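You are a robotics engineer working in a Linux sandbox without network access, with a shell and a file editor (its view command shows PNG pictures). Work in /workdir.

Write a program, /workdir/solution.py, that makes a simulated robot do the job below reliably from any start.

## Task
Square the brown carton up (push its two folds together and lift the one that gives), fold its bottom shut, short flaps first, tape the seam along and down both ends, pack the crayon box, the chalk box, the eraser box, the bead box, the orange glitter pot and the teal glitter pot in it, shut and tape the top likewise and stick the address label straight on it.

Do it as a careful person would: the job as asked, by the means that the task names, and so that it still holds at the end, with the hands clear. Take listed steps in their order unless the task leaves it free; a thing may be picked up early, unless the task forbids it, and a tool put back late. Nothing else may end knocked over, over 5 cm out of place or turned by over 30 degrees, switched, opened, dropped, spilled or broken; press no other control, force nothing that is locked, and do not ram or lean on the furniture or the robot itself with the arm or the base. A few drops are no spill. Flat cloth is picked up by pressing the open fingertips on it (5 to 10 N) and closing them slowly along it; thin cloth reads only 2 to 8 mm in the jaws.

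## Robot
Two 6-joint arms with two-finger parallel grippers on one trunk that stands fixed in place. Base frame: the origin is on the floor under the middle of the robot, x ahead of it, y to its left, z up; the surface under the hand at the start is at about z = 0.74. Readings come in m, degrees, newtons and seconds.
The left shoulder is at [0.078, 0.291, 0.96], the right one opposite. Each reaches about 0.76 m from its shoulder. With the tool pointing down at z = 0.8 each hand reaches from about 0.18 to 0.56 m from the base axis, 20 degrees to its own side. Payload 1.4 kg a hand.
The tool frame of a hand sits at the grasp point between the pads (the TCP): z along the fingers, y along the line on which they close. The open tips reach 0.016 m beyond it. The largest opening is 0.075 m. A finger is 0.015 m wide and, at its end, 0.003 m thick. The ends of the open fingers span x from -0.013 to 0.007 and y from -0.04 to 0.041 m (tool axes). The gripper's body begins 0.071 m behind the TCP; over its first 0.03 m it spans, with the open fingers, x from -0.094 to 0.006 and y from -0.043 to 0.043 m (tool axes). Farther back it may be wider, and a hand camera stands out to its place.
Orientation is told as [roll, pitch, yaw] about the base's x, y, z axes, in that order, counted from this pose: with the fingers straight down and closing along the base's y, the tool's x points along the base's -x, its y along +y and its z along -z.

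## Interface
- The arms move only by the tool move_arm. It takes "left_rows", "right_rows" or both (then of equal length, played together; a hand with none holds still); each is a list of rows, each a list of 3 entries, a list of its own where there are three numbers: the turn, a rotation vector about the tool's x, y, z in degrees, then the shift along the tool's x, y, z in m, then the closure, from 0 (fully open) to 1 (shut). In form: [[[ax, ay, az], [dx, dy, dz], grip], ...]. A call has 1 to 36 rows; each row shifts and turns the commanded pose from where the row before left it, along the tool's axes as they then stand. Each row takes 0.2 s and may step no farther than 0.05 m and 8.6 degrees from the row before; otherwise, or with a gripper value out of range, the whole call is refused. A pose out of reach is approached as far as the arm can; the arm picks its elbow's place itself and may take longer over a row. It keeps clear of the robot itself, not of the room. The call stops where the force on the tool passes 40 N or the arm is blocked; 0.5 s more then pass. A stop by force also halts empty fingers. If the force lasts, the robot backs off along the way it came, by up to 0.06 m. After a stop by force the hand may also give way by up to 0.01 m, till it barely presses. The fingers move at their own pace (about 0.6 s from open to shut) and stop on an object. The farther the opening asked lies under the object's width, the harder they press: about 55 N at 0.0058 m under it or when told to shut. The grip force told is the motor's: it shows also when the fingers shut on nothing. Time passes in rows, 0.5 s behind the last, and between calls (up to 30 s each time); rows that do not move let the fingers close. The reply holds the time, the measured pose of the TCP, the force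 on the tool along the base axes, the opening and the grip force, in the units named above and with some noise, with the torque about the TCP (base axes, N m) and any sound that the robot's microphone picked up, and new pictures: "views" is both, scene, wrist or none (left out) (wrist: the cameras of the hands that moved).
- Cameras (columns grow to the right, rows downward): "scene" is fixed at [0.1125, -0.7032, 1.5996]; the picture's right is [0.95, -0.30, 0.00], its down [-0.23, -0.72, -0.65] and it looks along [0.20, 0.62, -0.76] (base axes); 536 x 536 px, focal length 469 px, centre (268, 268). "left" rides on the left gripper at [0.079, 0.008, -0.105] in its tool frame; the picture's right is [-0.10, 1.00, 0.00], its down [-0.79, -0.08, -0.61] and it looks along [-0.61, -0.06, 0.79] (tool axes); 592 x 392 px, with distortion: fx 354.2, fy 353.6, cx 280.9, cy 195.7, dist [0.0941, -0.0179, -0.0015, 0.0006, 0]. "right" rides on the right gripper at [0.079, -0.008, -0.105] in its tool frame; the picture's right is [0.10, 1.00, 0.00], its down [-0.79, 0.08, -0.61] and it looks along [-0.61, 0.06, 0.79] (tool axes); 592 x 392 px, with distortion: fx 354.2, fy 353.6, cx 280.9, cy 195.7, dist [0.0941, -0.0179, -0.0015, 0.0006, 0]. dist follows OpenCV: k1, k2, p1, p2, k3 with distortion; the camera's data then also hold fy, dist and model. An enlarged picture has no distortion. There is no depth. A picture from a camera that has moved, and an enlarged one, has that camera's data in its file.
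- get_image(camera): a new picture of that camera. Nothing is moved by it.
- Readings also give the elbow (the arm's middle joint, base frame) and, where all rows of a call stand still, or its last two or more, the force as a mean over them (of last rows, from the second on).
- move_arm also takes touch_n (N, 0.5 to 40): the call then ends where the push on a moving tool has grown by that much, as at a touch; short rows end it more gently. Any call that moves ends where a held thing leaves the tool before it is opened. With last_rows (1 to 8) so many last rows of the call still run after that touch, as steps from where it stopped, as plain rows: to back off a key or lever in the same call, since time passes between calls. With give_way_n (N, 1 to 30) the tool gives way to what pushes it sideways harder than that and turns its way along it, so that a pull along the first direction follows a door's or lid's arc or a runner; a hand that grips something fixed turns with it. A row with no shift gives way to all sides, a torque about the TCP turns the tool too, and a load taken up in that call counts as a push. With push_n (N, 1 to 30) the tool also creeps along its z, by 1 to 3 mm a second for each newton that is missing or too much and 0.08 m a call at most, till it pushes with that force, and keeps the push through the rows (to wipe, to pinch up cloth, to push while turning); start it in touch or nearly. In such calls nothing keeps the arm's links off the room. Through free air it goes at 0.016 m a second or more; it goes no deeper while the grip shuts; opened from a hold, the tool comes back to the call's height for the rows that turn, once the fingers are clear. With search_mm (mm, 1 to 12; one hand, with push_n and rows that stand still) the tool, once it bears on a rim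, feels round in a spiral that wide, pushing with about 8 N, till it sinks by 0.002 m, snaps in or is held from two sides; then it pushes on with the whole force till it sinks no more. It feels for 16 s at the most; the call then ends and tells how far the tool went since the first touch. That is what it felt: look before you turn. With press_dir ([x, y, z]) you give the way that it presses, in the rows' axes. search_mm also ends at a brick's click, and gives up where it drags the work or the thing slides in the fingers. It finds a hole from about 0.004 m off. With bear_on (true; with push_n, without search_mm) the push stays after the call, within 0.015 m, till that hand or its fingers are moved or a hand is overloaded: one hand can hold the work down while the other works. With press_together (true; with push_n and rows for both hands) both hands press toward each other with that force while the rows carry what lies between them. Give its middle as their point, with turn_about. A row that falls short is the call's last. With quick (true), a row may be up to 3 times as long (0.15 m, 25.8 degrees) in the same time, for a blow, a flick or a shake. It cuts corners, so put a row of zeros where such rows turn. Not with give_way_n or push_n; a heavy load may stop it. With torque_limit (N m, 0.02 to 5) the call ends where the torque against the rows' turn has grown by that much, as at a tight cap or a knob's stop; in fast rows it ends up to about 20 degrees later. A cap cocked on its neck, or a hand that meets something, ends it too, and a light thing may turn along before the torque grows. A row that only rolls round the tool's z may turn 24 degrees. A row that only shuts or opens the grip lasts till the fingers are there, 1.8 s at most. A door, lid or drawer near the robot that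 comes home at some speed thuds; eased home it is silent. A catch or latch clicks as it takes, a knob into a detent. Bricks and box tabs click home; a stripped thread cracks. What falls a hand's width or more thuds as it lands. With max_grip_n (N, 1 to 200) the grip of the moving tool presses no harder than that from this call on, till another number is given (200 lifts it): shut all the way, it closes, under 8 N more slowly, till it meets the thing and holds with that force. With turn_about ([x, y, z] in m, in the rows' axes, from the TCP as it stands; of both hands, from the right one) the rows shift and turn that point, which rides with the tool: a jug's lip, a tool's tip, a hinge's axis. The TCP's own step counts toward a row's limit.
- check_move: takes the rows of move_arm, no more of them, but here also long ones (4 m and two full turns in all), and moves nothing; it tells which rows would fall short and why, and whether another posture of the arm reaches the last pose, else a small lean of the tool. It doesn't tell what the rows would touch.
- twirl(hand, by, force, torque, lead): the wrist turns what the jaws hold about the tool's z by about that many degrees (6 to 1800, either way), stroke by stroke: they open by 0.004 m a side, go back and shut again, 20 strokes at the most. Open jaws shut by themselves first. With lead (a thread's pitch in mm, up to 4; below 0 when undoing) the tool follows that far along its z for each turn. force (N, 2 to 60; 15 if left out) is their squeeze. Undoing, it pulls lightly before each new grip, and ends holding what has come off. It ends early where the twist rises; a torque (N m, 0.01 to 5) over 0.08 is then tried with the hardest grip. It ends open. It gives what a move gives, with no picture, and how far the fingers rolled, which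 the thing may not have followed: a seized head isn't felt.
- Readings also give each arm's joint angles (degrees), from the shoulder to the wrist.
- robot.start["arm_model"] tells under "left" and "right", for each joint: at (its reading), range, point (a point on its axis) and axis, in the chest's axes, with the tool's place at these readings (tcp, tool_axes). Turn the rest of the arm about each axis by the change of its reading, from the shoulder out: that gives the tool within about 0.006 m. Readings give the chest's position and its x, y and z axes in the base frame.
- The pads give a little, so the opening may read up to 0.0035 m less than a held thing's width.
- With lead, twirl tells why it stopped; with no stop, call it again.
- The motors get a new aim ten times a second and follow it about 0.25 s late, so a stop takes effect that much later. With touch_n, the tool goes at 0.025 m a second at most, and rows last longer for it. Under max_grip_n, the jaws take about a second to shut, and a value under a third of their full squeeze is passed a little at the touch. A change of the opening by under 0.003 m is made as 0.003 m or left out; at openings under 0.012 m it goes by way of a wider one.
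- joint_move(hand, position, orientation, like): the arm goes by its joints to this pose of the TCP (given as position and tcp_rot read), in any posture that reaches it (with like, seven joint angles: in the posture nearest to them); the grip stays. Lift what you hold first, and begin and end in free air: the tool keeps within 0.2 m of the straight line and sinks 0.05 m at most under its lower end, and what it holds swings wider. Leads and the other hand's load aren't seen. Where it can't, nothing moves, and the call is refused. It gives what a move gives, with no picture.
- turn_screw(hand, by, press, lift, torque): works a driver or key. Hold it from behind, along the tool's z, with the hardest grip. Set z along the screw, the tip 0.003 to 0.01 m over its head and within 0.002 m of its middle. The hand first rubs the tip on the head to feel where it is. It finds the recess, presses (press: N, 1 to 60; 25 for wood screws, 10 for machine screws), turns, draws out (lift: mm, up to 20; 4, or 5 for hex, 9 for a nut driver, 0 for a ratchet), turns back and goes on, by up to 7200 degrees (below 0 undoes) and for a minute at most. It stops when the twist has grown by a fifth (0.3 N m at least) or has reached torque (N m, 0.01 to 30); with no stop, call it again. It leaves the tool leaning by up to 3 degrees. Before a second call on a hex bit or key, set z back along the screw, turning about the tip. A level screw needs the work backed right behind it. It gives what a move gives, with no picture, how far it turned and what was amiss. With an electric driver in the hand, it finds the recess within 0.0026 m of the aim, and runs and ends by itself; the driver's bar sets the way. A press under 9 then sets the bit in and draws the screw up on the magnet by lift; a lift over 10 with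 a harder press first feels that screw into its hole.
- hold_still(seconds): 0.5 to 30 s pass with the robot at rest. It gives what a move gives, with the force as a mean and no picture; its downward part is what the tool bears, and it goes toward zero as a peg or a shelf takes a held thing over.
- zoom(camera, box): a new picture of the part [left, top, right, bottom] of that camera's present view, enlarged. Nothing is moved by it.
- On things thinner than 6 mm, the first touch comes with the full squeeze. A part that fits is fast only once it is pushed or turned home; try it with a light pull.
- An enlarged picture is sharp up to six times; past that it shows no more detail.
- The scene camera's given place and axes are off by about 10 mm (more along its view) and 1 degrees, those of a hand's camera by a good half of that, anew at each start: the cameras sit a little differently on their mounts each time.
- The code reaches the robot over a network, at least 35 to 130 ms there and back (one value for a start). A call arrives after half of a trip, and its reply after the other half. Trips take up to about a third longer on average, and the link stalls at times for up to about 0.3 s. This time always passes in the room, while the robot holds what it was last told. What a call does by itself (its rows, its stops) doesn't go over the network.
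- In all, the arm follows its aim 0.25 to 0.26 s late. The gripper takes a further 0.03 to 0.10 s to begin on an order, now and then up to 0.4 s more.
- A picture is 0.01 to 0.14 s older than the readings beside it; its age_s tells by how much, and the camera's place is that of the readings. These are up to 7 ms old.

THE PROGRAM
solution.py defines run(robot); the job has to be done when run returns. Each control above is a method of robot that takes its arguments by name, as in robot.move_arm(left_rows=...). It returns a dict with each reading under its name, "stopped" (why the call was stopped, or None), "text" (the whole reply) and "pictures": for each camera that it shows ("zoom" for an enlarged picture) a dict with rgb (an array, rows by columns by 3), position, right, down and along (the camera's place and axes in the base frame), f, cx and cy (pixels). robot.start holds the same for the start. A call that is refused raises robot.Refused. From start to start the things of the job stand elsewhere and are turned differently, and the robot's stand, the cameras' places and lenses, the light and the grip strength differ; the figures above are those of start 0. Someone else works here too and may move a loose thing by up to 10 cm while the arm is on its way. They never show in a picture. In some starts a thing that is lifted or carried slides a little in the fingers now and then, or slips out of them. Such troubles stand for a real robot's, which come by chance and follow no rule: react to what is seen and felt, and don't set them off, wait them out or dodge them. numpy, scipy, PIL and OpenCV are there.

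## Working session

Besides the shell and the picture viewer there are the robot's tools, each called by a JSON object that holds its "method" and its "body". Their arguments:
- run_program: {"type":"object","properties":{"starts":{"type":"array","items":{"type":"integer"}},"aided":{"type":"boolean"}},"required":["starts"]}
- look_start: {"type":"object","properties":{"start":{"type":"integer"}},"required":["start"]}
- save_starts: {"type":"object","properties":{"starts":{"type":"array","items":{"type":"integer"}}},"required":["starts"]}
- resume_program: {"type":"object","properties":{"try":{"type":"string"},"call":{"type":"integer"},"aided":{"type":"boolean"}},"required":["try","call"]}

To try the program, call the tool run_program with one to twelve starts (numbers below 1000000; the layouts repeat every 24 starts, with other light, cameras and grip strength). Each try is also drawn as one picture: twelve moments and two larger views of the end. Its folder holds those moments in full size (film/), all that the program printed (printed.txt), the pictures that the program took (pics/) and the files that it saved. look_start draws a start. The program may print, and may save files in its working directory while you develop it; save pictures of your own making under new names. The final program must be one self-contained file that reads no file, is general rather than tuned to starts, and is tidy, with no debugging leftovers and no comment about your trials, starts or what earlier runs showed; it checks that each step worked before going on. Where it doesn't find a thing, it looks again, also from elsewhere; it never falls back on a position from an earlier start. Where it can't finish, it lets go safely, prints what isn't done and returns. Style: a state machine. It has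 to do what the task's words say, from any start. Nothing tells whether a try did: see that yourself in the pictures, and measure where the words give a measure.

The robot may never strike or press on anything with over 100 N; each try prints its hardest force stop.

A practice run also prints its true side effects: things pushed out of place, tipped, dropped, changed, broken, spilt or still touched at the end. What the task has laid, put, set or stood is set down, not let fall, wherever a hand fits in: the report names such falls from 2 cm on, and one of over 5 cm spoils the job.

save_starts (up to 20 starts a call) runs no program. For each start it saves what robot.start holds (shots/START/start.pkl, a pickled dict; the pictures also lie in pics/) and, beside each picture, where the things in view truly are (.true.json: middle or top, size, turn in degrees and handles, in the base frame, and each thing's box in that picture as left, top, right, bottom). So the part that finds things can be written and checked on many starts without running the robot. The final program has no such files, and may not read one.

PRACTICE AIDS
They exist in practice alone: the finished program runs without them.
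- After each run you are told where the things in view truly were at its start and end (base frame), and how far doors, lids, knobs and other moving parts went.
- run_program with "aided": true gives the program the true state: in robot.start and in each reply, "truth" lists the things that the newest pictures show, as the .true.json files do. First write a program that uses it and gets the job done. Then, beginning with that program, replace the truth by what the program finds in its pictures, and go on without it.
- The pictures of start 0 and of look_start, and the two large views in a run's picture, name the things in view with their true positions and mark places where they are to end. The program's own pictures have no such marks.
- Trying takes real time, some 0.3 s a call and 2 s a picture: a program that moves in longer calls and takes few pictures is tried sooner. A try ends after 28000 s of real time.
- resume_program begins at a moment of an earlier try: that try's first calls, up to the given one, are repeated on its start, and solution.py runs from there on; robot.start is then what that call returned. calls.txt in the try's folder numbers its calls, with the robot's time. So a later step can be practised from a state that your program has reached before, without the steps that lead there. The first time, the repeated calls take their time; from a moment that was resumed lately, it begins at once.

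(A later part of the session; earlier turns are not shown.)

```bash
cd /workdir && cat src/c_cam.py src/e_flat.py
```

```text
# ---------------------------------------------------------------- pictures

TABLE_GREEN = vec(115, 150, 122)


class Camera:
    """A picture with the pose and the lens of the camera that took it."""

    def __init__(self, picture):
        self.rgb = np.asarray(picture["rgb"], np.float32)
        turn = np.column_stack([picture["right"], picture["down"], picture["along"]])
        self.pose = Pose(np.array(picture["position"], float), Rotation.from_matrix(turn).as_matrix())
        self.f = vec(picture["f"], picture.get("fy", picture["f"]))
        self.c = vec(picture["cx"], picture["cy"]) - 0.5
        self.dist = np.array(picture.get("dist", np.zeros(5)), float)

    def placed(self, pose):
        other = object.__new__(Camera)
        other.__dict__.update(self.__dict__, pose=pose)
        return other

    def bend(self, n):
        k1, k2, p1, p2, k3 = self.dist
        x, y = n[..., 0], n[..., 1]
        r2 = np.minimum(x * x + y * y, 2.0)
        k = 1 + r2 * (k1 + r2 * (k2 + r2 * k3))
        return np.stack([x * k + 2 * p1 * x * y + p2 * (r2 + 2 * x * x),
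                         y * k + p1 * (r2 + 2 * y * y) + 2 * p2 * x * y], -1)

    def project(self, points):
        local = self.pose.local(points)
        return self.bend(local[..., :2] / np.maximum(local[..., 2:], 1e-3)) * self.f + self.c

    def rays(self, pixels):
        goal = (np.asarray(pixels, float) - self.c) / self.f
        n = goal.copy()
        for _ in range(6):
            n += goal - self.bend(n)
        return np.concatenate([n, np.ones_like(n[..., :1])], -1) @ self.pose.R.T

    def at_height(self, pixels, z):
        d = self.rays(pixels)
        return self.pose.p + d * ((z - self.pose.p[2]) / d[..., 2:])

    def shows(self, pixels, border=2):
        rows, columns = self.rgb.shape[:2]
        u, v = pixels[..., 0], pixels[..., 1]
        return (u > border) & (u < columns - 1 - border) & (v > border) & (v < rows - 1 - border)

    def sample(self, pixels, image=None):
        image = np.asarray(self.rgb if image is None else image, np.float32)
        grid = np.clip(pixels, -1e4, 1e4).astype(np.float32)
        flat = grid.ndim == 2
        grid = grid[None] if flat else grid
        values = cv2.remap(image, grid[..., 0], grid[..., 1], cv2.INTER_LINEAR,
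                           borderMode=cv2.BORDER_REPLICATE)
        return values[0] if flat else values

    def smooth(self, sigma=0.7):
        return cv2.GaussianBlur(self.rgb, (0, 0), sigma)


def hsv(rgb):
    """Hue in degrees, saturation from 0 to 1 and value from 0 to 255."""
    pixels = np.asarray(rgb, np.float32)
    converted = cv2.cvtColor(pixels.reshape(1, -1, 3), cv2.COLOR_RGB2HSV).reshape(pixels.shape)
    return converted[..., 0], converted[..., 1], converted[..., 2]


def coloured(rgb, hues, saturations, values=(0, 999)):
    h, s, v = hsv(rgb)
    return (((h - hues[0]) % 360 <= hues[1] - hues[0]) & (s >= saturations[0]) & (s <= saturations[1])
            & (v >= values[0]) & (v <= values[1]))


def is_table(rgb):
    return coloured(rgb, (100, 170), (.11, .45), (35, 999))


def is_board(rgb):
    return coloured(rgb, (20, 46), (.25, .56), (110, 999))


def colour_gains(rgb):
    """The gains that give the table its usual green, or None where too little of it shows."""
    table = coloured(rgb, (98, 178), (.13, .4), (70, 999))
    return TABLE_GREEN / np.median(rgb[table], 0) if table.mean() > .08 else None


def grid(low, high, step, z):
    """Points on a level plane: rows run along x, columns along y."""
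    x, y = np.meshgrid(np.arange(low[0], high[0], step), np.arange(low[1], high[1], step), indexing="ij")
    return np.stack([x, y, np.full_like(x, z)], -1)


Edges = namedtuple("Edges", "points pixels normals")


def find_edges(camera, points, along, outward, reach, judge):
    """Where a model's edge points really lie in a picture, sought across the edge.

    `judge(inner, near_inner, near_outer, outer)` gets the colours on both sides of each place and
    rates it. Returns which points were found, their pixels and the edges' normals in the picture.
    """
    pixels = camera.project(points)
    tangents = camera.project(points + along * 1e-3) - pixels
    normals = tangents[:, ::-1] * vec(-1, 1) / (np.linalg.norm(tangents, axis=1, keepdims=True) + 1e-9)
    normals *= np.sign(((camera.project(points + outward * 1e-3) - pixels) * normals).sum(1))[:, None]
    offsets = np.arange(-reach - 4, reach + 4.01, 0.5)
    spots = pixels[:, None] + offsets[None, :, None] * normals[:, None]
    colours = camera.sample(spots, camera.smooth())
    rating = judge(colours[:, :-16], colours[:, 7:-9], colours[:, 9:-7], colours[:, 16:])
    rating = np.where(camera.shows(spots[:, 8:-8], 5), rating, 0)
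    rows = np.arange(len(points))
    best = rating.argmax(1)
    found = (rating[rows, best] > 0) & (best > 0) & (best < rating.shape[1] - 1)
    best = np.clip(best, 1, rating.shape[1] - 2)
    a, b, c = (rating[rows, best + k] for k in (-1, 0, 1))
    between = np.clip(.5 * (a - c) / np.minimum(a - 2 * b + c, -1e-6), -.5, .5)
    return found, pixels + (offsets[8:-8][best] + .5 * between)[:, None] * normals, normals


def edge_misfit(camera, edges, frame=BASE):
    return ((camera.project(frame @ edges.points) - edges.pixels) * edges.normals).sum(1)


def strokes(segments):
    """Points, directions and outward directions along segments (start, end, outward, count)."""
    points = np.vstack([np.linspace(a, b, n) for a, b, _, n in segments])
    along = np.vstack([[unit(np.subtract(b, a))] * n for a, b, _, n in segments])
    return points, along, np.vstack([[out] * n for _, _, out, n in segments]).astype(float)


# ---------------------------------------------------------------- the flat carton and the calibration

# The flat carton's frame: x from the fold that stays to the fold that gives, y toward its top flaps.
LOW, HIGH = .007, .0123
FLAT_RIM = strokes([segment for s in (1, -1) for segment in (
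    ((-.172, s * .1173, LOW), (-.04, s * .1173, HIGH), (0, s, 0), 10),
    ((-.02, s * .1213, HIGH), (.172, s * .1213, HIGH), (0, s, 0), 12),
    ((-.1763, s * .052, LOW), (-.1763, s * .11, LOW), (-1, 0, 0), 5),
    ((.1763, s * .054, HIGH), (.1763, s * .114, HIGH), (1, 0, 0), 5),
    ((s * .1795, -.036, (LOW, HIGH)[s > 0]), (s * .1795, .036, (LOW, HIGH)[s > 0]), (s, 0, 0), 5))])
FLAT_SLITS = strokes([((x, s * .054, HIGH), (x, s * .11, HIGH), (out, 0, 0), 5)
                      for s in (1, -1) for x, out in ((-.0327, 1), (-.0276, -1))])


def board_on_table(inner, near_inner, near_outer, outer):
    drop = near_inner[..., 0] - near_outer[..., 0]
    return np.where(is_board(inner) & is_table(outer) & (drop > 5), drop, 0)


def board_at_slit(inner, near_inner, near_outer, outer):
    drop = near_inner[..., 0] - near_outer[..., 0]
    return np.where(is_board(inner) & (near_outer[..., 0] < .75 * inner[..., 0]) & (drop > 12), drop, 0)


def flat_edges(camera, flat, reach, slits=True):
    parts = []
    for (points, along, outward), judge in [(FLAT_RIM, board_on_table), (FLAT_SLITS, board_at_slit)][:1 + slits]:
        found, pixels, normals = find_edges(camera, flat @ points, along @ flat.R.T, outward @ flat.R.T,
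                                            reach, judge)
        parts.append((points[found], pixels[found], normals[found]))
    return Edges(*(np.vstack(column) for column in zip(*parts)))


def aligned_on_flat(camera, flat, first_reach=45):
    """The flat carton's edges in a picture whose camera may be off by several degrees."""
    def moved(x):
        return camera.placed(Pose(camera.pose.p + x[:3] * .01, from_rotvec(x[3:] * 4) @ camera.pose.R))

    x = np.zeros(6)
    for reach in (first_reach, first_reach / 2, 12, 6, 3, 3):
        edges = flat_edges(moved(x), flat, reach, slits=reach < 7)
        if len(edges.points) < 20:
            return None
        x = least_squares(lambda x: np.r_[edge_misfit(moved(x), edges, flat), x * reach / 12], x,
                          loss="soft_l1", f_scale=max(reach / 8, .4)).x
    return edges if np.median(np.abs(edge_misfit(moved(x), edges, flat))) < .7 else None


def spot_flat(camera):
    """Roughly where the flat carton lies in a picture, or None."""
    step = .005
    points = grid((.05, -.55), (.95, .65), step, TABLE + HIGH)
    pixels = camera.project(points)
    colours = camera.sample(pixels, camera.smooth(1.0))
    evidence = (is_board(colours).astype(np.float32) - is_table(colours)) * camera.shows(pixels)
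    offsets = grid((-.25, -.25), (.2501, .2501), step, 0)
    scores = []
    for yaw in range(0, 180, 3):
        beyond = (np.abs(offsets @ rot(Z, yaw))[..., :2] - vec(.178, .119)).max(-1)
        shape = np.where(beyond < 0, 1, np.where(beyond < .02, -.6, 0)).astype(np.float32)
        scores.append(cv2.filter2D(evidence, -1, shape / (beyond < 0).sum(), borderType=cv2.BORDER_CONSTANT))
    turn, row, column = np.unravel_index(np.argmax(scores), np.shape(scores))
    if np.max(scores) < .6:
        return None
    return level(*points[row, column, :2], TABLE, 3.0 * turn)


def facing_of_flat(camera, flat):
    """The flat carton's frame, turned round if its slits lie toward the other end; None if unseen."""
    counts = []
    both = [flat, flat @ level(0, 0, 0, 180)]
    for frame in both:
        edges = aligned_on_flat(camera, frame, 24)
        counts.append(0 if edges is None else int((np.abs(edges.points[:, 0] + .03) < .004).sum()))
    return both[int(np.argmax(counts))] if max(counts) >= min(counts) + 3 else None


def flat_from_edges(cameras, flat):
    """The flat carton's frame as calibrated cameras see it, or None if they don't agree on it."""
    x = np.zeros(3)

    def moved(x):
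        return flat @ level(x[0], x[1], 0, x[2] * 300)

    for reach in (25, 12, 5, 3):
        edges = [flat_edges(camera, moved(x), reach, slits=reach < 7) for camera in cameras]
        if sum(len(e.points) for e in edges) < 25:
            return None
        fit = least_squares(lambda x: np.concatenate([edge_misfit(camera, e, moved(x))
                                                      for camera, e in zip(cameras, edges)] + [x * 20]),
                            x, loss="soft_l1", f_scale=max(reach / 8, .5))
        x = fit.x
    return moved(x) if np.median(np.abs(fit.fun)) < 1.5 else None


def calibration_poses(body, hand, flat, count):
    """Reachable poses, as unlike each other as may be, from which the camera sees the carton."""
    arm, random = body.arms[hand], body.random
    obstacles = [CLUTTER, *body.obstacles.values()]
    poses = []
    for _ in range(3000):
        R = (rot(Z, random.uniform(-150, 150)) @ rot(Y, random.uniform(-80, 30)) @ rot(X, random.uniform(-35, 35))
             @ DOWN @ rot(Z, random.uniform(-180, 180)))
        pose = body.viewpoint(hand, flat @ vec(0, 0, HIGH), random.uniform(.28, .44), R)
        if (R @ arm.mount.R)[2, 2] < -.65 and arm.room(pose) > 10 and pose.p[0] > .24 and len(poses) < 150:
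            if body.clearance(hand, arm.angles(pose), obstacles)[0] > .04:
                poses.append(pose)
    q = np.array([arm.angles(pose) for pose in poses]) * vec(1.5, 1, 1, 1, 1, .6)
    chosen = [0]
    while len(chosen) < min(count, len(poses)):
        chosen.append(int(np.linalg.norm(q[:, None] - q[chosen], axis=-1).min(1).argmax()))
    order, at = [], arm.aim * vec(1.5, 1, 1, 1, 1, .6)
    while chosen:
        order.append(min(chosen, key=lambda k: norm(q[k] - at)))
        chosen.remove(order[-1])
        at = q[order[-1]]
    return [poses[k] for k in order]


def fingertips(cameras):
    """The pixels of both open fingertips, from what stays dark in all pictures of a hand's camera."""
    brightest = cv2.GaussianBlur(np.percentile([c.rgb.max(-1) for c in cameras], 80, axis=0), (0, 0), .6)
    fine = cv2.resize(brightest, None, fx=4, fy=4, interpolation=cv2.INTER_LINEAR) < 115
    labels, _ = ndimage.label(fine)
    rows, columns = np.nonzero(np.isin(labels, labels[-20][fine[-20]]))
    tips = []
    for side in (columns < 4 * cameras[0].c[0], columns > 4 * cameras[0].c[0]):
        if not side.any():
            return None
        top = side & (rows < rows[side].min() + 12)
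        tips.append((columns[top].mean(), rows[side].min()))
    return (np.array(tips) + .5) / 4 - .5


Sighting = namedtuple("Sighting", "q camera edges")


def calibrate(body, flat, sightings, scene):
    """Fit the errors of both arms and of the scene camera, and the carton's place, to all edges seen.

    Returns the carton's frame and the usual misfit in pixels."""
    def unpack(x):
        errors = {hand: USUAL_ERRORS + ERROR_SPREAD * x[22 * k:22 * k + 22] for k, hand in enumerate(HANDS)}
        return errors, BASE.turned(from_rotvec(x[47:50]), body.scene.pose.p).shifted(.01 * x[44:47]), \
            flat @ level(.05 * x[50], .05 * x[51], 0, 10 * x[52])

    tips = {hand: fingertips([s.camera for s in seen]) for hand, seen in sightings.items()}

    def misfits(x):
        errors, scene_error, frame = unpack(x)
        parts = [.5 * edge_misfit(s.camera.placed(scene_error @ s.camera.pose), s.edges, frame) for s in scene]
        for hand, seen in sightings.items():
            mount, e = body.arms[hand].mount, errors[hand]
            eye = Pose(mount.p + e[16:19], from_rotvec(e[19:22]) @ mount.R)
            p, R, _ = true_chain(hand, np.array([s.q for s in seen]), e)
            parts += [edge_misfit(s.camera.placed(Pose(p[k], R[k]) @ eye), s.edges, frame) for k, s in enumerate(seen)]
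            if tips[hand] is not None:
                corners = vec((.005, -.0389, .016), (.005, .0389, .016))
                parts.append(np.tile((seen[0].camera.placed(eye).project(corners) - tips[hand]).ravel(), 8))
        return parts

    x = np.zeros(53)
    for scale in (8.0, 1.0):
        x = least_squares(lambda x: np.concatenate([np.arcsinh(m / scale) * scale / 2.5 for m in misfits(x)] + [x]),
                          x, max_nfev=20).x
    errors, body.scene_error, frame = unpack(x)
    for hand in HANDS:
        body.arms[hand].errors = errors[hand]
    return frame, [float(np.median(np.abs(m))) for m in misfits(x)]
```

```bash
cd /workdir && cat dev/e9.py dev/e10.py dev/e11.py dev/e12.py dev/gunlib.py dev/sqlib.py dev/e18.py; cat runs/014_start12/log.txt runs/015_start12/log.txt | cut -c1-200
```

```text
def experiment(job, body, state):
    F=job.flat; U=F.R[:,0]
    RL=F.R@rot(Z,90)@rot(X,-8)@DOWN; RR=F.R@rot(Z,90)@rot(X,30)@DOWN
    def L(u,z): return tip_at(F@vec(u,0,z),RL)
    def Rr(u,z): return tip_at(F@vec(u,0,z),RR)
    body.travel('left',L(-.2,.12),1); body.travel('right',Rr(.2,.12),1)
    body.move(L(-.192,.015),Rr(.197,.015)); body.settle('left','right')
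    body.move(L(-.192,.002),Rr(.197,.002),speed=.04)
    body.move(L(-.184,.002),Rr(.183,.002),speed=.03); arms('at'); checkpoint('at')
    for f in [5,10,14,18,22,26,30]:
        body.move((L(-.184,.002),f*U),(Rr(.183,.002),-f*U)); arms(f); snap(f,F.p+.05*Z,.3)
        if F.local(body.right.tip)[0]-F.local(body.left.tip)[0]<.35: break
    body.move(0*U,0*U); arms('off'); snap('off',F.p+.05*Z,.3)
def experiment(job, body, state):
    F=job.flat; U=F.R[:,0]
    RL=F.R@rot(Z,90)@rot(X,-8)@DOWN; RR=F.R@rot(Z,90)@rot(X,30)@DOWN
    def L(u,z): return tip_at(F@vec(u,0,z),RL)
    def Rr(u,z): return tip_at(F@vec(u,0,z),RR)
    body.move((L(-.184,.002),15*U),(Rr(.183,.002),-15*U)); arms('15')
    for z in [.01,.02,.03,.04]:
        body.move(right=Rr(.181,z),speed=.03); arms(z); snap(z,F.p+.05*Z,.3)
    for f in [18,22,26,30]:
        if F.local(body.right.tip)[0]-F.local(body.left.tip)[0]<.345: break
        body.move(f*U,-f*U); arms(f); snap(f,F.p+.05*Z,.3)
    checkpoint('sq')
    body.move(0*U,0*U); arms('off'); snap('off',F.p+.05*Z,.3)
def experiment(job, body, state):
    F=job.flat; U=F.R[:,0]
    def L(u,z,lean=8): return tip_at(F@vec(u,0,z),F.R@rot(Z,90)@rot(X,-lean)@DOWN)
    def Rr(u,z,lean=30): return tip_at(F@vec(u,0,z),F.R@rot(Z,90)@rot(X,lean)@DOWN)
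    body.move((L(-.184,.004),16*U),(Rr(.183,.002),-16*U)); arms('15')
    body.move(right=Rr(.178,.045),speed=.03); arms(); snap('pop',F.p+.05*Z,.3)
    for th,f in [(30,10),(45,6),(60,4),(75,3),(88,2)]:
        a=-.184+.065*(th-15)/75
        body.move((L(a,.004,8+27*(th-15)/75),f*U),(Rr(a+.217+.15*cos(th),.145*sin(th),30+10*th/90),-f*U),speed=.04); arms(th); snap(th,F.p+.05*Z,.3)
    checkpoint('sq')
    body.move(right=(Rr(.15,.15,40),0*U)); arms('off'); snap('off',F.p+.05*Z,.3)
    body.move(left=(L(-.15,.03,30),0*U)); arms('off'); snap('off',F.p+.05*Z,.3)
    for k in range(2):
        body.wait(10); snap('wait',F.p+.05*Z,.3)
    checkpoint('tube')
def experiment(job, body, state):
    body.park('left')
    G=level(.464,-.186,TABLE,2)
    n=0
    for tgt,R,d in [((.07,0,.03),rot(Y,-10)@DOWN@rot(Z,0),.24),((.115,0,.03),rot(Y,-25)@DOWN,.19),((.11,0,.03),rot(Z,-20)@rot(X,-25)@rot(Y,-20)@DOWN,.2),((.11,0,.03),rot(Z,20)@rot(X,50)@rot(Y,-20)@DOWN,.2),((-.07,0,.03),rot(Y,15)@DOWN,.24)]:
        P=body.viewpoint('right',G@vec(*tgt),d,R,.3)
        try: body.travel('right',P,0)
        except Trouble as e: log(e); continue
        body.settle('right'); c=body.look('right'); keep(c,'gun%d'%n); n+=1
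        pickle.dump((c.rgb.astype(np.uint8),c.pose.p,c.pose.R,c.f,c.c,c.dist),open('cam%d.pkl'%n,'wb'))
    body.park('right'); snap('gun',G@vec(.05,0,.03),.13)
ROLLER=vec(.137,-.051,.029)
def gun_grip(rev,al=0,x=-.055):
    return tip_at(vec(x,-.017,.005),rot(Y,-al)@rot(Z,180*rev)@DOWN)
def gun_true():
    t=SPY.truth['red tape gun']; log('   gun',t['call'],t['centre'],t['yaw'],t['tilt'],t.get('handles')); return t
def gun_on(B,x,z,lam):
    R=np.column_stack([-(sin(lam)*X+cos(lam)*Z),-(cos(lam)*X-sin(lam)*Z),Y])
    return B@Pose(vec(x,0,z)-R@ROLLER,R)
def take(body,P,grip=1):
    up=P.shifted(.07*Z); body.travel('right',up,.35); body.move(right=P.shifted(.025*Z)); body.settle('right'); body.move(right=P,speed=.05); body.settle('right',tries=1); arms('at',['right'])
    body.move(right=[1,1,1,1]); arms('shut',['right'])
GUN_BALLS=vec((.137,-.051,.012,.016),(.137,-.051,.044,.016),(.105,-.035,.028,.03),(.032,.009,.028,.06),(-.09,-.017,.029,.02),(-.135,-.017,.029,.02))
def holding(r,H):
    r.held=H; r.weight=4.3; r.weight_at=H@vec(.02,0,.028); r.presses_at=H@ROLLER; r.load=np.c_[H@GUN_BALLS[:,:3],GUN_BALLS[:,3]]
def square(job, body):
    F=job.flat; U=F.R[:,0]; w=.03
    def L(u,z,lean=8): return tip_at(F@vec(u,0,z),F.R@rot(Z,90)@rot(X,-lean)@DOWN)
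    def Rr(u,z,lean=30): return tip_at(F@vec(u,0,z),F.R@rot(Z,90)@rot(X,lean)@DOWN)
    def cradle(a,th):
        lean=np.interp(th,[30,90,140],[30,45,25]); cu,cz=a+.2135+.15*cos(th),.15*sin(th)+.004
        back=w/2*(1+sin(lean)**2)/cos(lean) if th<90-lean else w*sin(lean)*cos(th)/sin(th)+w/2*cos(lean)
        return Rr(cu-back,cz-w/2*sin(lean),lean)
    body.travel('left',L(-.2,.12),1); body.travel('right',Rr(.18,.12),1-w/WIDEST)
    body.move(L(-.192,.015),Rr(.178,.022)); body.settle('left','right')
    body.move(L(-.192,.003),Rr(.178,.010),speed=.04)
    body.move(L(-.184,.003),Rr(.160,.010),speed=.03); arms('at')
    body.move((L(-.184,.004),17*U),-17*U); arms('17')
    body.move(right=Rr(.156,.055),speed=.03); arms(); snap('pop',F.p+.05*Z,.3)
    for th,f in [(30,13),(45,6),(60,4),(75,3),(88,2)]:
        a=-.18+.065*(th-15)/75
        body.move((L(a-.004,.004,8+27*(th-15)/75),f*U),(cradle(a,th),-f*U),speed=.04); arms(th); snap(th,F.p+.05*Z,.3)
    body.move(right=-2*U-7*Z); arms('press')
    body.move(left=[(L(a-.03,.03,30),0*U),L(a-.07,.12,20)]); body.park('left'); snap('alone',F.p+.05*Z,.3)
    return cradle,a,U
def square(job, body):
    F=job.flat; U=F.R[:,0]; w=.03
    def L(u,z,lean=8): return tip_at(F@vec(u,0,z),F.R@rot(Z,90)@rot(X,-lean)@DOWN)
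    def Rr(u,z,lean=30): return tip_at(F@vec(u,0,z),F.R@rot(Z,90)@rot(X,lean)@DOWN)
    def cradle(a,th):
        lean=np.interp(th,[30,90,140],[30,45,25]); cu,cz=a+.2135+.15*cos(th),.15*sin(th)+.004
        back=w/2*(1+sin(lean)**2)/cos(lean) if th<90-lean else w*sin(lean)*cos(th)/sin(th)+w/2*cos(lean)
        return Rr(cu-back,cz-w/2*sin(lean),lean)
    body.travel('left',L(-.2,.12),1); body.travel('right',Rr(.18,.12),1-w/WIDEST)
    body.move(L(-.192,.015),Rr(.178,.022)); body.settle('left','right')
    body.move(L(-.192,.003),Rr(.178,.010),speed=.04)
    body.move(L(-.184,.003),Rr(.160,.010),speed=.03); arms('at')
    body.move((L(-.184,.004),17*U),-17*U); arms('17')
    body.move(right=Rr(.156,.055),speed=.03); arms(); snap('pop',F.p+.05*Z,.3)
    for th,f in [(30,13),(45,6),(60,4),(75,3),(88,2)]:
        a=-.18+.065*(th-15)/75
        body.move((L(a-.004,.004,8+27*(th-15)/75),f*U),(cradle(a,th),-f*U),speed=.04); arms(th); snap(th,F.p+.05*Z,.3)
    body.move(right=-2*U-7*Z); arms('press')
    body.move(left=[(L(a-.03,.03,30),0*U),L(a-.07,.12,20)]); body.park('left'); snap('alone',F.p+.05*Z,.3)
    return cradle,a,U
def experiment(job, body, state):
    F=job.flat; cradle,a,U=square(job,body)
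    for top in (120,140,155):
        body.move(right=[(cradle(a,th),-2*U-7*Z) for th in range(95,top+1,5)],speed=.06); arms(top,['right']); snap(top,F.p+.05*Z,.3)
        back={120:80,140:90,155:100}[top]
        body.move(right=[(cradle(a,th),-2*Z) for th in range(top-5,back-1,-5)],speed=.06); arms('back',['right']); snap('back',F.p+.05*Z,.3)
        if top==120: continue
        body.move(right=(cradle(a,back).shifted(.02*U+.03*Z),0*Z)); snap('free',F.p+.05*Z,.3); checkpoint('free%d'%top)
        th=SPY.truth['brown carton left wall']['now']
        if th>80: break
        body.move(right=[cradle(a,th).shifted(.02*U+.02*Z),cradle(a,th),-7*Z]+[cradle(a,t) for t in np.arange(th,95,5)],speed=.06)
#83 t123 15 l (390,313,740) e(-4,1,-2) r(0,1,0) f(0,-16,-6) w0 | r (398,-48,747) e(4,8,5) r(1,-1,0) f(0,13,0) w0
#84 t124 0.01 l (390,313,740) e(-4,1,-2) r(0,1,0) f(0,-16,-6) w0 | r (397,-47,747) e(3,6,-3) r(1,-1,0) f(-1,11,2) w0
   #85 0.01  Kb:0 Fb:0 Lb:0 Kt:0 Ft:0 Lt:0 Kw:178 Lw:2 in (357,208,818) -89.0 
#86 t125 0.02 l (390,313,740) e(-4,1,-2) r(0,1,0) f(0,-16,-6) w0 | r (396,-48,754) e(1,6,-6) r(1,-1,0) f(-2,11,2) w0
   #87 0.02  Kb:0 Fb:0 Lb:0 Kt:0 Ft:0 Lt:0 Kw:178 Lw:2 in (357,209,820) -89.0 
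#88 t126 0.03 l (390,313,740) e(-4,1,-2) r(0,1,0) f(0,-15,-6) w0 | r (396,-47,765) e(2,6,-5) r(1,-1,0) f(-1,11,3) w0
   #89 0.03  Kb:0 Fb:0 Lb:0 Kt:0 Ft:0 Lt:0 Kw:178 Lw:2 in (357,211,823) -89.0 
#90 t127 0.04 l (390,313,740) e(-4,1,-2) r(0,1,0) f(0,-15,-6) w0 | r (396,-47,775) e(2,7,-5) r(1,-1,0) f(-1,11,3) w0
   #91 0.04  Kb:0 Fb:0 Lb:0 Kt:0 Ft:0 Lt:0 Kw:178 Lw:2 in (357,213,826) -89.0 
#92 t129 18 l (389,312,740) e(-4,1,-2) r(0,1,0) f(0,-18,-6) w0 | r (394,-44,779) e(0,10,0) r(2,0,0) f(-1,13,2) w0
   #93 18  Kb:0 Fb:0 Lb:0 Rb:-0 Lt:0 Kw:166 Lw:14 in (357,207,819) -90.0 F (396,207,742) tilt 0
#94 t130 22 l (389,312,740) e(-4,1,-2) r(0,1,0) f(0,-22,-5) w0 | r (394,-44,780) e(0,10,0) r(2,0,0) f(-1,17,2) w0
   #95 22  Kb:0 Fb:0 Lb:0 Rb:-0 Lt:0 Kw:166 Lw:14 in (357,207,819) -90.0 F (396,207,742) tilt 0
#96 t131 26 l (389,313,740) e(-4,1,-2) r(0,1,0) f(0,-26,-5) w0 | r (394,-42,786) e(0,12,6) r(2,0,0) f(-1,21,2) w0
   #97 26  Kb:0 Fb:0 Lb:0 Rb:-0 Lt:0 Kw:163 Lw:17 in (357,207,819) -90.0 F (396,207,742) tilt 0
#98 t132 30 l (389,313,740) e(-4,1,-2) r(1,1,0) f(0,-29,-5) w0 | r (394,-37,799) e(0,17,20) r(4,-1,1) f(0,25,0) w0
   #99 30  Kb:0 Fb:0 Lb:0 Rb:-0 Lt:0 Kw:156 Lw:24 in (357,206,819) -89.0 F (396,207,742) tilt 0
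== sq #99 t132 wall 23
#100 t136 off l (387,288,740) e(-6,-24,-2) r(-4,1,1) f(0,4,-1) w0 | r (400,-44,799) e(7,10,19) r(2,-2,-1) f(0,-2,-1) w0
   #101 off  Kb:0 Lb:0 Rb:-0 Lt:1 Rt:-0 Kw:144 Lw:36 in (358,174,818) -88.0 F (398,175,742) tilt 0
end #101 t136 wall 29
#83 t123 15 l (389,311,740) e(-4,0,-4) r(0,1,0) f(0,-16,-1) w0 | r (396,-49,746) e(2,6,4) r(1,-1,0) f(0,14,0) w0
#84 t125  l (389,310,740) e(-5,-2,-4) r(0,1,0) f(0,-15,0) w0 | r (395,-49,778) e(1,1,-7) r(1,0,0) f(-2,14,1) w0
   #85 pop  Fb:0 Lb:0 Rb:-0 Lt:0 Kw:178 Lw:2 Rw:2 in (356,212,827) -90.0 F (396,205,751) tilt 5
#86 t127 30 l (389,305,741) e(-4,6,-3) r(2,1,-1) f(0,-10,4) w0 | r (393,-51,805) e(-1,-2,-7) r(-1,0,-1) f(-1,6,6) w0
   #87 30  Fb:0 Lb:0 Rb:-0 Lt:0 Kw:177 Lw:3 Rw:3 in (356,212,834) -90.0 F (396,201,758) tilt 8
#88 t128 45 l (391,288,743) e(-2,3,-1) r(1,0,-1) f(0,-5,4) w0 | r (395,-36,842) e(1,2,0) r(1,0,0) f(-1,6,0) w0
   #89 45  Lb:0 Rb:-0 Lt:0 Rt:-0 Kw:137 Lw:43 Rw:43 in (359,181,820) -90.0 F (398,182,744) tilt 1
#90 t130 60 l (392,279,743) e(-2,7,-1) r(2,0,-1) f(0,-4,4) w0 | r (395,-19,866) e(1,1,0) r(1,0,0) f(-1,4,0) w0
   #91 60  Lb:0 Rb:-0 Lt:0 Rt:-0 Kw:124 Lw:56 Rw:56 in (359,172,820) -90.0 F (399,173,744) tilt 1
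#92 t131 75 l (392,265,743) e(-1,6,-1) r(2,0,0) f(0,-3,3) w0 | r (396,7,887) e(2,3,7) r(2,0,0) f(-1,3,-1) w0
   #93 75  Lb:0 Rb:-0 Lt:0 Rt:-0 Kw:107 Lw:73 Rw:73 in (360,158,821) -90.0 F (399,159,744) tilt 1
#94 t133 88 l (392,252,743) e(-1,4,-1) r(2,0,0) f(0,-1,4) w0 | r (393,28,894) e(-1,2,9) r(1,0,0) f(0,4,-1) w0
   #95 88  Lb:0 Rb:-0 Lt:0 Rt:-0 Kw:93 Lw:87 Rw:87 in (359,145,821) -90.0 F (398,146,745) tilt 2
== sq #95 t133 wall 24
#96 t134 off l (393,248,745) e(0,0,1) r(0,0,0) f(0,-1,2) w0 | r (393,-23,881) e(-1,-1,-8) r(0,1,-1) f(-1,-2,2) w0
   #97 off  Lb:0 Rb:-0 Lt:0 Rt:-0 Kw:112 Lw:68 Rw:68 in (359,141,822) -91.0 F (398,143,745) tilt 2
#98 t135 off l (396,277,766) e(3,-1,-4) r(-1,0,0) f(-1,2,2) w0 | r (392,-25,882) e(-2,-2,-8) r(0,1,0) f(-1,-1,1) w0
   #99 off  Kb:0 Lb:0 Kt:0 Lt:0 Kw:152 Lw:28 Rw:28 in (356,156,818) -91.0 F (395,155,742) tilt 0
   #101 wait  Kb:0 Lb:0 Kt:0 Lt:0 Kw:152 Lw:28 Rw:28 in (356,156,818) -91.0 F (395,155,742) tilt 0
   #103 wait  Kb:0 Lb:0 Kt:0 Lt:0 Kw:152 Lw:28 Rw:28 in (356,156,818) -91.0 F (395,155,742) tilt 0
== tube #103 t157 wall 45
end #103 t157 wall 45
```

View /workdir/start0/pics/000_scene.png

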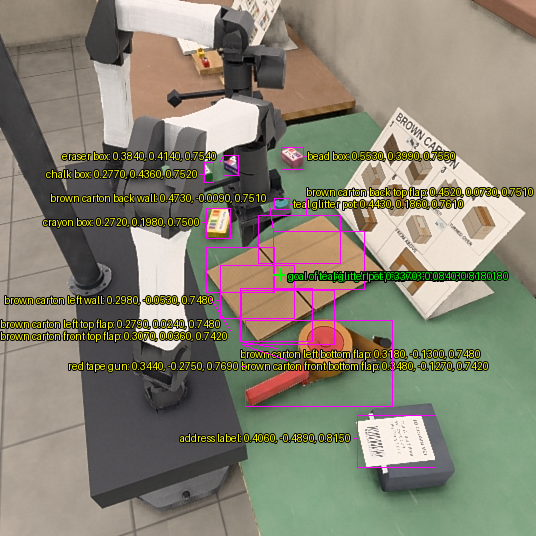

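```bash
cd /workdir && cat > dev/e19.py <<'EOF'
def experiment(job, body, state):
    F=job.flat; U=F.R[:,0]
    def L(u,z,lean=8): return tip_at(F@vec(u,0,z),F.R@rot(Z,90)@rot(X,-lean)@DOWN)
    def Rr(u,z,lean=30): return tip_at(F@vec(u,0,z),F.R@rot(Z,90)@rot(X,lean)@DOWN)
    def gap(): return norm(body.left.tip-body.right.tip)
    body.move((L(-.184,.004),18*U),(Rr(.183,.002),-18*U)); arms('18 gap %.3f'%gap())
    body.move(right=Rr(.178,.04),speed=.03); arms('gap %.3f'%gap()); snap('pop',F.p+.05*Z,.3)
    body.move(right=Rr(.172,.065),speed=.03); arms('gap %.3f'%gap()); snap('pop',F.p+.05*Z,.3)
    A=lambda th: -.184+.065*min(th-15,75)/75
    def both(th,f): return (L(A(th),.004,8+37*min(th-15,95)/95),f*U),(Rr(A(th)+.217+.15*cos(th),.145*sin(th),np.interp(th,[0,90,150],[30,40,0])),-f*U)
    for th,f in [(35,10),(45,6),(60,4),(75,3),(90,2),(108,2)]:
        body.move(*both(th,f),speed=.06); arms('%d gap %.3f'%(th,gap()))
    snap(th,F.p+.05*Z,.3); checkpoint('sq')
    a=A(90)+.004
    def C(th,off=.003,r=.135): return Rr(a+.21+r*cos(th)+off*sin(th),r*sin(th)-off*cos(th),np.interp(th,[0,90,150],[30,40,0]))
    body.move([(L(a-.03,.02,45),0*U),L(a-.12,.06,45),L(a-.17,.15,30)],(C(112),0*U)); snap('alone',F.p+.05*Z,.3)
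    for top in (130,150,165):
        body.move(right=[C(th) for th in range(115,top+1,5)],speed=.08); arms(top,['right']); snap(top,F.p+.05*Z,.3)
        for back in (110,95,80):
            body.move(right=[C(th) for th in range(top-5,back-1,-5)],speed=.08); snap('back%d'%back,F.p+.05*Z,.3); top=back
            if SPY.truth['brown carton left wall']['now']>back+6: return
EOF
dev/b.sh dev/e19.py runs/013_start12/ck_0082_at.pkl
```

```text
resume: runs/013_start12/ck_0082_at.pkl
```

{"method": "resume_program", "body": {"try": "013_start12", "call": 82, "aided": true}}

```text
start 12: the program ran to its end; ended at 144 s after 22 calls; force stops 0; side effects: none; picture: runs/024_start12/film.png
truly, at the start (base frame, m): brown carton middle [0.397, 0.204, 0.742], turned -90.0 degrees; crayon box middle [0.587, 0.189, 0.75], turned 38.0 degrees; brown carton inside top [0.357, 0.204, 0.818], turned -90.0 degrees; chalk box middle [0.353, 0.5, 0.752], turned 122.0 degrees; eraser box middle [0.683, 0.383, 0.754], turned 34.0 degrees; bead box middle [0.46, 0.548, 0.755], turned -141.0 degrees; orange glitter pot middle [0.454, 0.361, 0.761], turned 73.0 degrees; teal glitter pot middle [0.462, 0.461, 0.761], turned 142.0 degrees; address label middle [0.425, -0.325, 0.815], turned -90.0 degrees; brown carton back bottom flap middle [0.314, 0.054, 0.751], turned to 0.0 degrees (shut 90.0, open 0.0); brown carton back wall middle [0.398, 0.054, 0.751], turned to 178.0 degrees (shut 90.0, open 0.0); brown carton front bottom flap middle [0.313, 0.204, 0.742], turned to 0.0 degrees (shut 90.0, open 0.0); brown carton back top flap middle [0.482, 0.055, 0.751], turned to 0.0 degrees (shut 90.0, open 0.0); brown carton left bottom flap middle [0.317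, 0.234, 0.748], turned to 0.0 degrees (shut 90.0, open 0.0); brown carton left wall middle [0.397, 0.234, 0.748], turned to 2.0 degrees (shut 90.0, open 0.0); red tape gun middle [0.464, -0.186, 0.769], turned 2.0 degrees
truly, at the end (base frame, m): brown carton middle [0.402, 0.172, 0.742], turned -90.0 degrees; crayon box middle [0.587, 0.189, 0.75], turned 38.0 degrees; chalk box middle [0.353, 0.5, 0.752], turned 122.0 degrees; eraser box middle [0.683, 0.383, 0.754], turned 34.0 degrees; orange glitter pot middle [0.454, 0.361, 0.761], turned 73.0 degrees; teal glitter pot middle [0.462, 0.461, 0.761], turned 142.0 degrees; address label middle [0.425, -0.325, 0.815], turned -90.0 degrees; brown carton right wall middle [0.403, 0.04, 0.814], turned to 70.4 degrees (shut 90.0, open 0.0); brown carton right bottom flap middle [0.323, 0.039, 0.814], turned to -0.0 degrees (shut 90.0, open 0.0); brown carton right top flap middle [0.483, 0.041, 0.814], turned to -0.0 degrees (shut 90.0, open 0.0); brown carton back wall middle [0.402, 0.122, 0.887], turned to 109.6 degrees (shut 90.0, open 0.0); brown carton back bottom flap middle [0.318, 0.121, 0.887], turned to 0.0 degrees (shut 90.0, open 0.0); brown carton back top flap middle [0.486, 0.122, 0.887], turned to 0.0 degrees (shut 90.0, open 0.0); brown carton left wall middle [0.401, 0.253, 0.815], turned to 70.4 degrees (shut 90.0, open 0.0); brown carton left bottom flap middle [0.321, 0.253, 0.815], turned to -0.0 degrees (shut 90.0, open 0.0); brown carton left top flap middle [0.481, 0.254, 0.815], turned to 0.8 degrees (shut 90.0, open 0.0)
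truly, parts that move: brown carton back bottom flap turns from 90 (shut) to 0 (open) degrees: 0 at the start, 0 to 0 on the way, 0 at the end; brown carton back wall turns from 90 (shut) to 0 (open) degrees: 178 at the start, 49 to 178 on the way, 109.6 at the end; brown carton front bottom flap turns from 90 (shut) to 0 (open) degrees: 0 at the start, 0 to 0 on the way, 0 at the end; brown carton back top flap turns from 90 (shut) to 0 (open) degrees: 0 at the start, 0 to 0 on the way, 0 at the end; brown carton left bottom flap turns from 90 (shut) to 0 (open) degrees: 0 at the start, 0 to 0 on the way, -0 at the end; brown carton left wall turns from 90 (shut) to 0 (open) degrees: 2 at the start, 2 to 111 on the way, 70.4 at the end; brown carton right wall turns from 90 (shut) to 0 (open) degrees: 2 at the start, 2 to 131 on the way, 70.4 at the end; brown carton right bottom flap turns from 90 (shut) to 0 (open) degrees: -0 at the start, -0 to -0 on the way, -0 at the end
failed: py", line 551, in move
    raise Trouble(f"the {hand} arm cannot reach")
<run_path>.Trouble: the right arm cannot reach
```

```bash
cd /workdir && dev/l.sh 4 0.55
```

```text
/workdir/runs/024_start12
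#83 t123 18 gap 0.361 l (389,312,740) e(-4,0,-4) r(0,1,0) f(0,-18,-1) w0 | r (397,-49,746) e(3,7,5) r(1,-1,0) f(0,16,0) w0
#84 t125 gap 0.359 l (389,309,740) e(-5,-3,-4) r(0,1,0) f(0,-17,0) w0 | r (394,-49,774) e(0,2,-6) r(1,0,0) f(-2,15,1) w0
   #85 pop  Fb:0 Lb:0 Rb:-0 Lt:0 Kw:168 Lw:12 Rw:12 in (357,203,819) -89.0 F (396,204,742) tilt 0
#86 t127 gap 0.350 l (388,309,740) e(-5,-3,-4) r(0,1,0) f(0,-17,0) w0 | r (396,-33,817) e(2,11,12) r(3,-1,0) f(-1,15,-2) w0
   #87 pop  Lb:0 Rb:-0 Lt:0 Rt:-0 Kw:149 Lw:31 Rw:31 in (357,202,819) -89.0 F (397,203,742) tilt 0
#88 t128 35 gap 0.340 l (391,298,744) e(-3,3,0) r(1,0,0) f(0,-9,3) w0 | r (396,-28,841) e(2,18,18) r(5,0,1) f(-1,6,-1) w0
#89 t130 45 gap 0.334 l (391,288,744) e(-2,3,0) r(1,0,-1) f(0,-5,4) w0 | r (393,-28,850) e(-1,9,7) r(4,1,0) f(-1,5,-3) w0
#90 t131 60 gap 0.319 l (391,277,742) e(-2,5,-2) r(2,0,-1) f(0,-3,4) w0 | r (393,-14,870) e(-1,5,5) r(3,1,0) f(-1,4,-2) w0
#91 t132 75 gap 0.296 l (392,265,742) e(-2,5,-2) r(2,0,-1) f(0,-2,4) w0 | r (395,8,887) e(0,4,7) r(2,0,0) f(-1,4,-2) w0
#92 t134 90 gap 0.263 l (392,248,743) e(-1,2,-1) r(1,0,-1) f(0,-1,4) w0 | r (393,33,895) e(-1,4,10) r(2,0,1) f(1,4,-2) w0
#93 t135 108 gap 0.219 l (393,246,743) e(-1,0,-1) r(1,0,0) f(0,0,3) w0 | r (395,83,889) e(1,7,11) r(3,-1,0) f(-1,2,-4) w0
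   #94 108  Lb:0 Rb:-0 Lt:1 Rt:-0 Kw:70 Lw:110 Rw:110 in (357,139,822) -91.0 F (397,141,745) tilt 2
== sq #94 t135 wall 22
   #96 alone  Kb:0 Rb:-0 Kt:0 Rt:-0 Kw:69 Lw:111 Rw:111 in (357,142,818) -91.0 F (397,141,742) tilt 0
#97 t140 130 r (402,131,860) e(8,14,15) r(4,-2,0) f(-2,-1,-4) w0
   #98 130  Kb:0 Rb:-0 Kt:0 Ft:0 Rt:-0 Kw:50 Rw:130 in (356,141,818) -91.0 F (396,140,742) tilt 0
   #100 back110  Kb:0 Rb:-0 Kt:0 Rt:-0 Kw:80 Lw:100 Rw:100 in (361,165,819) -90.0 F (401,165,742) tilt 0
   #102 back95  Kb:0 Rb:-0 Kt:0 Rt:-0 Kw:100 Lw:80 Rw:80 in (362,170,819) -90.0 F (402,171,742) tilt 0
   #104 back80  Kb:0 Rb:-0 Kt:0 Rt:-0 Kw:110 Lw:70 Rw:70 in (362,171,818) -90.0 F (402,172,742) tilt 0
Traceback (most recent call last):
  File "solution.py", line 973, in run
    experiment(job, job.body, state)
    ~~~~~~~~~~^^^^^^^^^^^^^^^^^^^^^^
  File "solution.py", line 994, in experiment
    body.move(right=[C(th) for th in range(115,top+1,5)],speed=.08); arms(top,['right']); snap(top,F.p+.05*Z,.3)
    ~~~~~~~~~^^^^^^^^^^^^^^^^^^^^^^^^^^^^^^^^^^^^^^^^^^^^^^^^^^^^^^
  File "solution.py", line 551, in move
    raise Trouble(f"the {hand} arm cannot reach")
<run_path>.Trouble: the right arm cannot reach

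end #104 t144 wall 34
```

View /workdir/tmp/m.png

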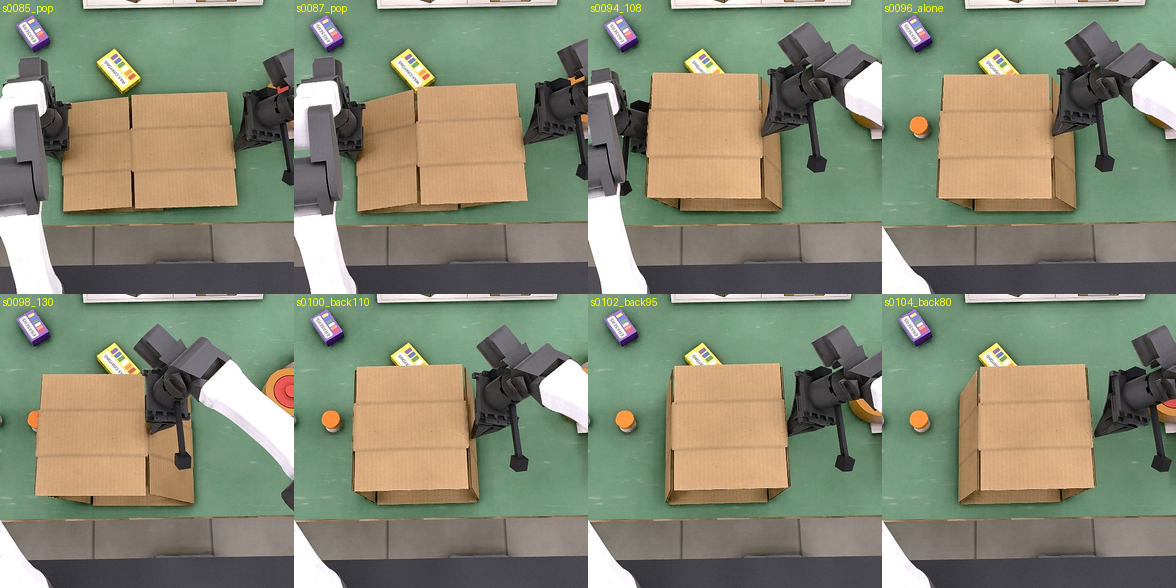

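```bash
cd /workdir
cat > dev/e20.py <<'EOF'
def experiment(job, body, state):
    F=job.flat; U=F.R[:,0]
    def L(u,z,lean=8): return tip_at(F@vec(u,0,z),F.R@rot(Z,90)@rot(X,-lean)@DOWN)
    def Rr(u,z,lean=30): return tip_at(F@vec(u,0,z),F.R@rot(Z,90)@rot(X,lean)@DOWN)
    a=-.115
    def C(th,off=.003,r=.135): return Rr(a+.21+r*cos(th)+off*sin(th),r*sin(th)-off*cos(th),35)
    body.move([(L(a-.03,.02,45),0*U),L(a-.12,.06,45),L(a-.17,.15,30)],(C(112),0*U)); body.park('left')
    for top in (150,165):
        body.move(right=[C(th) for th in range(115,top+1,5)],speed=.08); arms(top,['right']); snap(top,F.p+.05*Z,.3)
        for back in (120,100,85,70,55):
            body.move(right=[C(th) for th in range(top-5,back-1,-5)],speed=.08); arms(back,['right']); snap('back%d'%back,F.p+.05*Z,.3); top=back
            T=SPY.truth; th=T['brown carton right wall']['now'] if T['brown carton right wall']['call']==SPY.calls else T['brown carton left wall']['now']
            if th>back+6: break
        body.wait(5); snap('wait',F.p+.05*Z,.3); checkpoint('free')
        if th>85: break
        body.move(right=[C(t) for t in range(back,115,5)],speed=.08)
EOF
dev/b.sh dev/e20.py runs/024_start12/ck_0094_sq.pkl
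```

```text
resume: runs/024_start12/ck_0094_sq.pkl
```

{"method": "resume_program", "body": {"try": "024_start12", "call": 94, "aided": true}}

```text
start 12: the program ran to its end; ended at 150 s after 8 calls; force stops 0; side effects: mailing right is still touched; mailing back is still touched; picture: runs/025_start12/film.png
truly, at the start (base frame, m): brown carton middle [0.397, 0.204, 0.742], turned -90.0 degrees; crayon box middle [0.587, 0.189, 0.75], turned 38.0 degrees; brown carton inside top [0.357, 0.204, 0.818], turned -90.0 degrees; chalk box middle [0.353, 0.5, 0.752], turned 122.0 degrees; eraser box middle [0.683, 0.383, 0.754], turned 34.0 degrees; bead box middle [0.46, 0.548, 0.755], turned -141.0 degrees; orange glitter pot middle [0.454, 0.361, 0.761], turned 73.0 degrees; teal glitter pot middle [0.462, 0.461, 0.761], turned 142.0 degrees; address label middle [0.425, -0.325, 0.815], turned -90.0 degrees; brown carton back bottom flap middle [0.314, 0.054, 0.751], turned to 0.0 degrees (shut 90.0, open 0.0); brown carton back wall middle [0.398, 0.054, 0.751], turned to 178.0 degrees (shut 90.0, open 0.0); brown carton front bottom flap middle [0.313, 0.204, 0.742], turned to 0.0 degrees (shut 90.0, open 0.0); brown carton back top flap middle [0.482, 0.055, 0.751], turned to 0.0 degrees (shut 90.0, open 0.0); brown carton left bottom flap middle [0.317, 0.234, 0.748], turned to 0.0 degrees (shut 90.0, open 0.0); brown carton left wall middle [0.397, 0.234, 0.748], turned to 2.0 degrees (shut 90.0, open 0.0); red tape gun middle [0.464, -0.186, 0.769], turned 2.0 degrees
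truly, at the end (base frame, m): brown carton middle [0.391, 0.116, 0.742], turned -89.0 degrees; crayon box middle [0.587, 0.189, 0.75], turned 38.0 degrees; brown carton inside top [0.352, 0.115, 0.818], turned -89.0 degrees; chalk box middle [0.353, 0.5, 0.752], turned 122.0 degrees; eraser box middle [0.683, 0.383, 0.754], turned 34.0 degrees; bead box middle [0.46, 0.548, 0.755], turned -141.0 degrees; orange glitter pot middle [0.454, 0.361, 0.761], turned 73.0 degrees; teal glitter pot middle [0.462, 0.461, 0.761], turned 142.0 degrees; address label middle [0.425, -0.325, 0.815], turned -90.0 degrees; brown carton right wall middle [0.392, 0.058, 0.802], turned to 129.9 degrees (shut 90.0, open 0.0); brown carton right top flap middle [0.472, 0.059, 0.802], turned to -0.0 degrees (shut 90.0, open 0.0); brown carton right bottom flap middle [0.312, 0.056, 0.802], turned to -0.0 degrees (shut 90.0, open 0.0); brown carton back wall middle [0.389, 0.212, 0.86], turned to 50.1 degrees (shut 90.0, open 0.0); brown carton back top flap middle [0.473, 0.214, 0.86], turned to 0.0 degrees (shut 90.0, open 0.0); brown carton back bottom flap middle [0.305, 0.211, 0.86], turned to 0.0 degrees (shut 90.0, open 0.0); brown carton front bottom flap middle [0.307, 0.114, 0.742], turned to 0.2 degrees (shut 90.0, open 0.0)
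truly, parts that move: brown carton back bottom flap turns from 90 (shut) to 0 (open) degrees: 0 at the start, 0 to 0 on the way, 0 at the end; brown carton back wall turns from 90 (shut) to 0 (open) degrees: 178 at the start, 45 to 178 on the way, 50.1 at the end; brown carton front bottom flap turns from 90 (shut) to 0 (open) degrees: 0 at the start, 0 to 0.2 on the way, 0.2 at the end; brown carton back top flap turns from 90 (shut) to 0 (open) degrees: 0 at the start, 0 to 0 on the way, 0 at the end; brown carton left bottom flap turns from 90 (shut) to 0 (open) degrees: 0 at the start, 0 to 0 on the way, 0 at the end; brown carton left wall turns from 90 (shut) to 0 (open) degrees: 2 at the start, 2 to 113.9 on the way, 113.9 at the end; brown carton right wall turns from 90 (shut) to 0 (open) degrees: 2 at the start, 2 to 135 on the way, 129.9 at the end; brown carton right bottom flap turns from 90 (shut) to 0 (open) degrees: -0 at the start, -0 to -0 on the way, -0 at the end
```

```bash
cd /workdir && dev/l.sh 5 0.42
```

```text
/workdir/runs/025_start12
#97 t143 150 r (402,159,853) e(8,12,43) r(5,-2,0) f(1,5,-8) w0
   #98 150  Kb:0 Rb:-0 Kt:0 Ft:0 Rt:-0 Kw:45 Rw:135 in (363,160,818) -91.0 F (403,160,742) tilt 0
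#99 t145 120 r (393,106,862) e(0,8,4) r(2,0,1) f(-1,-3,1) w0
   #100 back120  Kb:0 Fb:0 Rb:-0 Kt:0 Rt:-0 Kw:50 Rw:130 in (352,115,818) -89.0 F (391,116,742) tilt 0
   #102 wait  Kb:0 Fb:0 Rb:-0 Kt:0 Rt:-0 Kw:50 Rw:130 in (352,115,818) -89.0 F (391,116,742) tilt 0
== free #102 t150 wall 17
end #102 t150 wall 17
```

View /workdir/tmp/m.png

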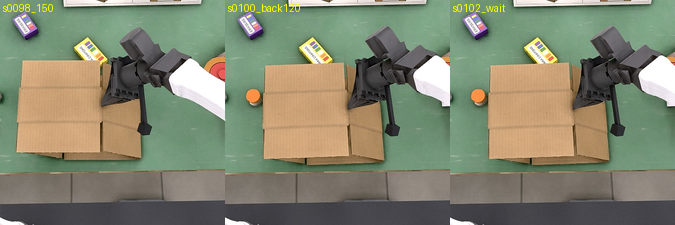

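```bash
cd /workdir && cat > dev/e21.py <<'EOF'
def experiment(job, body, state):
    F=job.flat; U=F.R[:,0]
    def Rr(u,z,lean=30): return tip_at(F@vec(u,0,z),F.R@rot(Z,90)@rot(X,lean)@DOWN)
    def wall():
        T=SPY.truth; return T['brown carton right wall']['now'] if T['brown carton right wall']['call']==SPY.calls else T['brown carton left wall']['now']
    a=F.local(vec(.391,.116,.74))[0]-.105
    def C(th,off=.003,r=.135): return Rr(a+.21+r*cos(th)+off*sin(th),r*sin(th)-off*cos(th),35)
    for hold in (0,20):
        if hold:
            body.move(right=[C(t) for t in range(back,141,5)],speed=.08); body.wait(hold); snap('held',F.p+.05*Z,.3)
        top=135
        for back in (100,85,70,55,40,25):
            body.move(right=[C(th) for th in range(top-5,back-1,-5)],speed=.08); snap('back%d'%back,F.p+.05*Z,.3); top=back
            a=F.local(vec(*SPY.truth['brown carton']['centre']))[0]-.105 if SPY.truth['brown carton']['call']==SPY.calls else a
            if wall()>back+12: break
        body.wait(5); snap('wait',F.p+.05*Z,.3); checkpoint('free')
EOF
dev/b.sh dev/e21.py runs/025_start12/ck_0102_free.pkl
```

```text
resume: runs/025_start12/ck_0102_free.pkl
```

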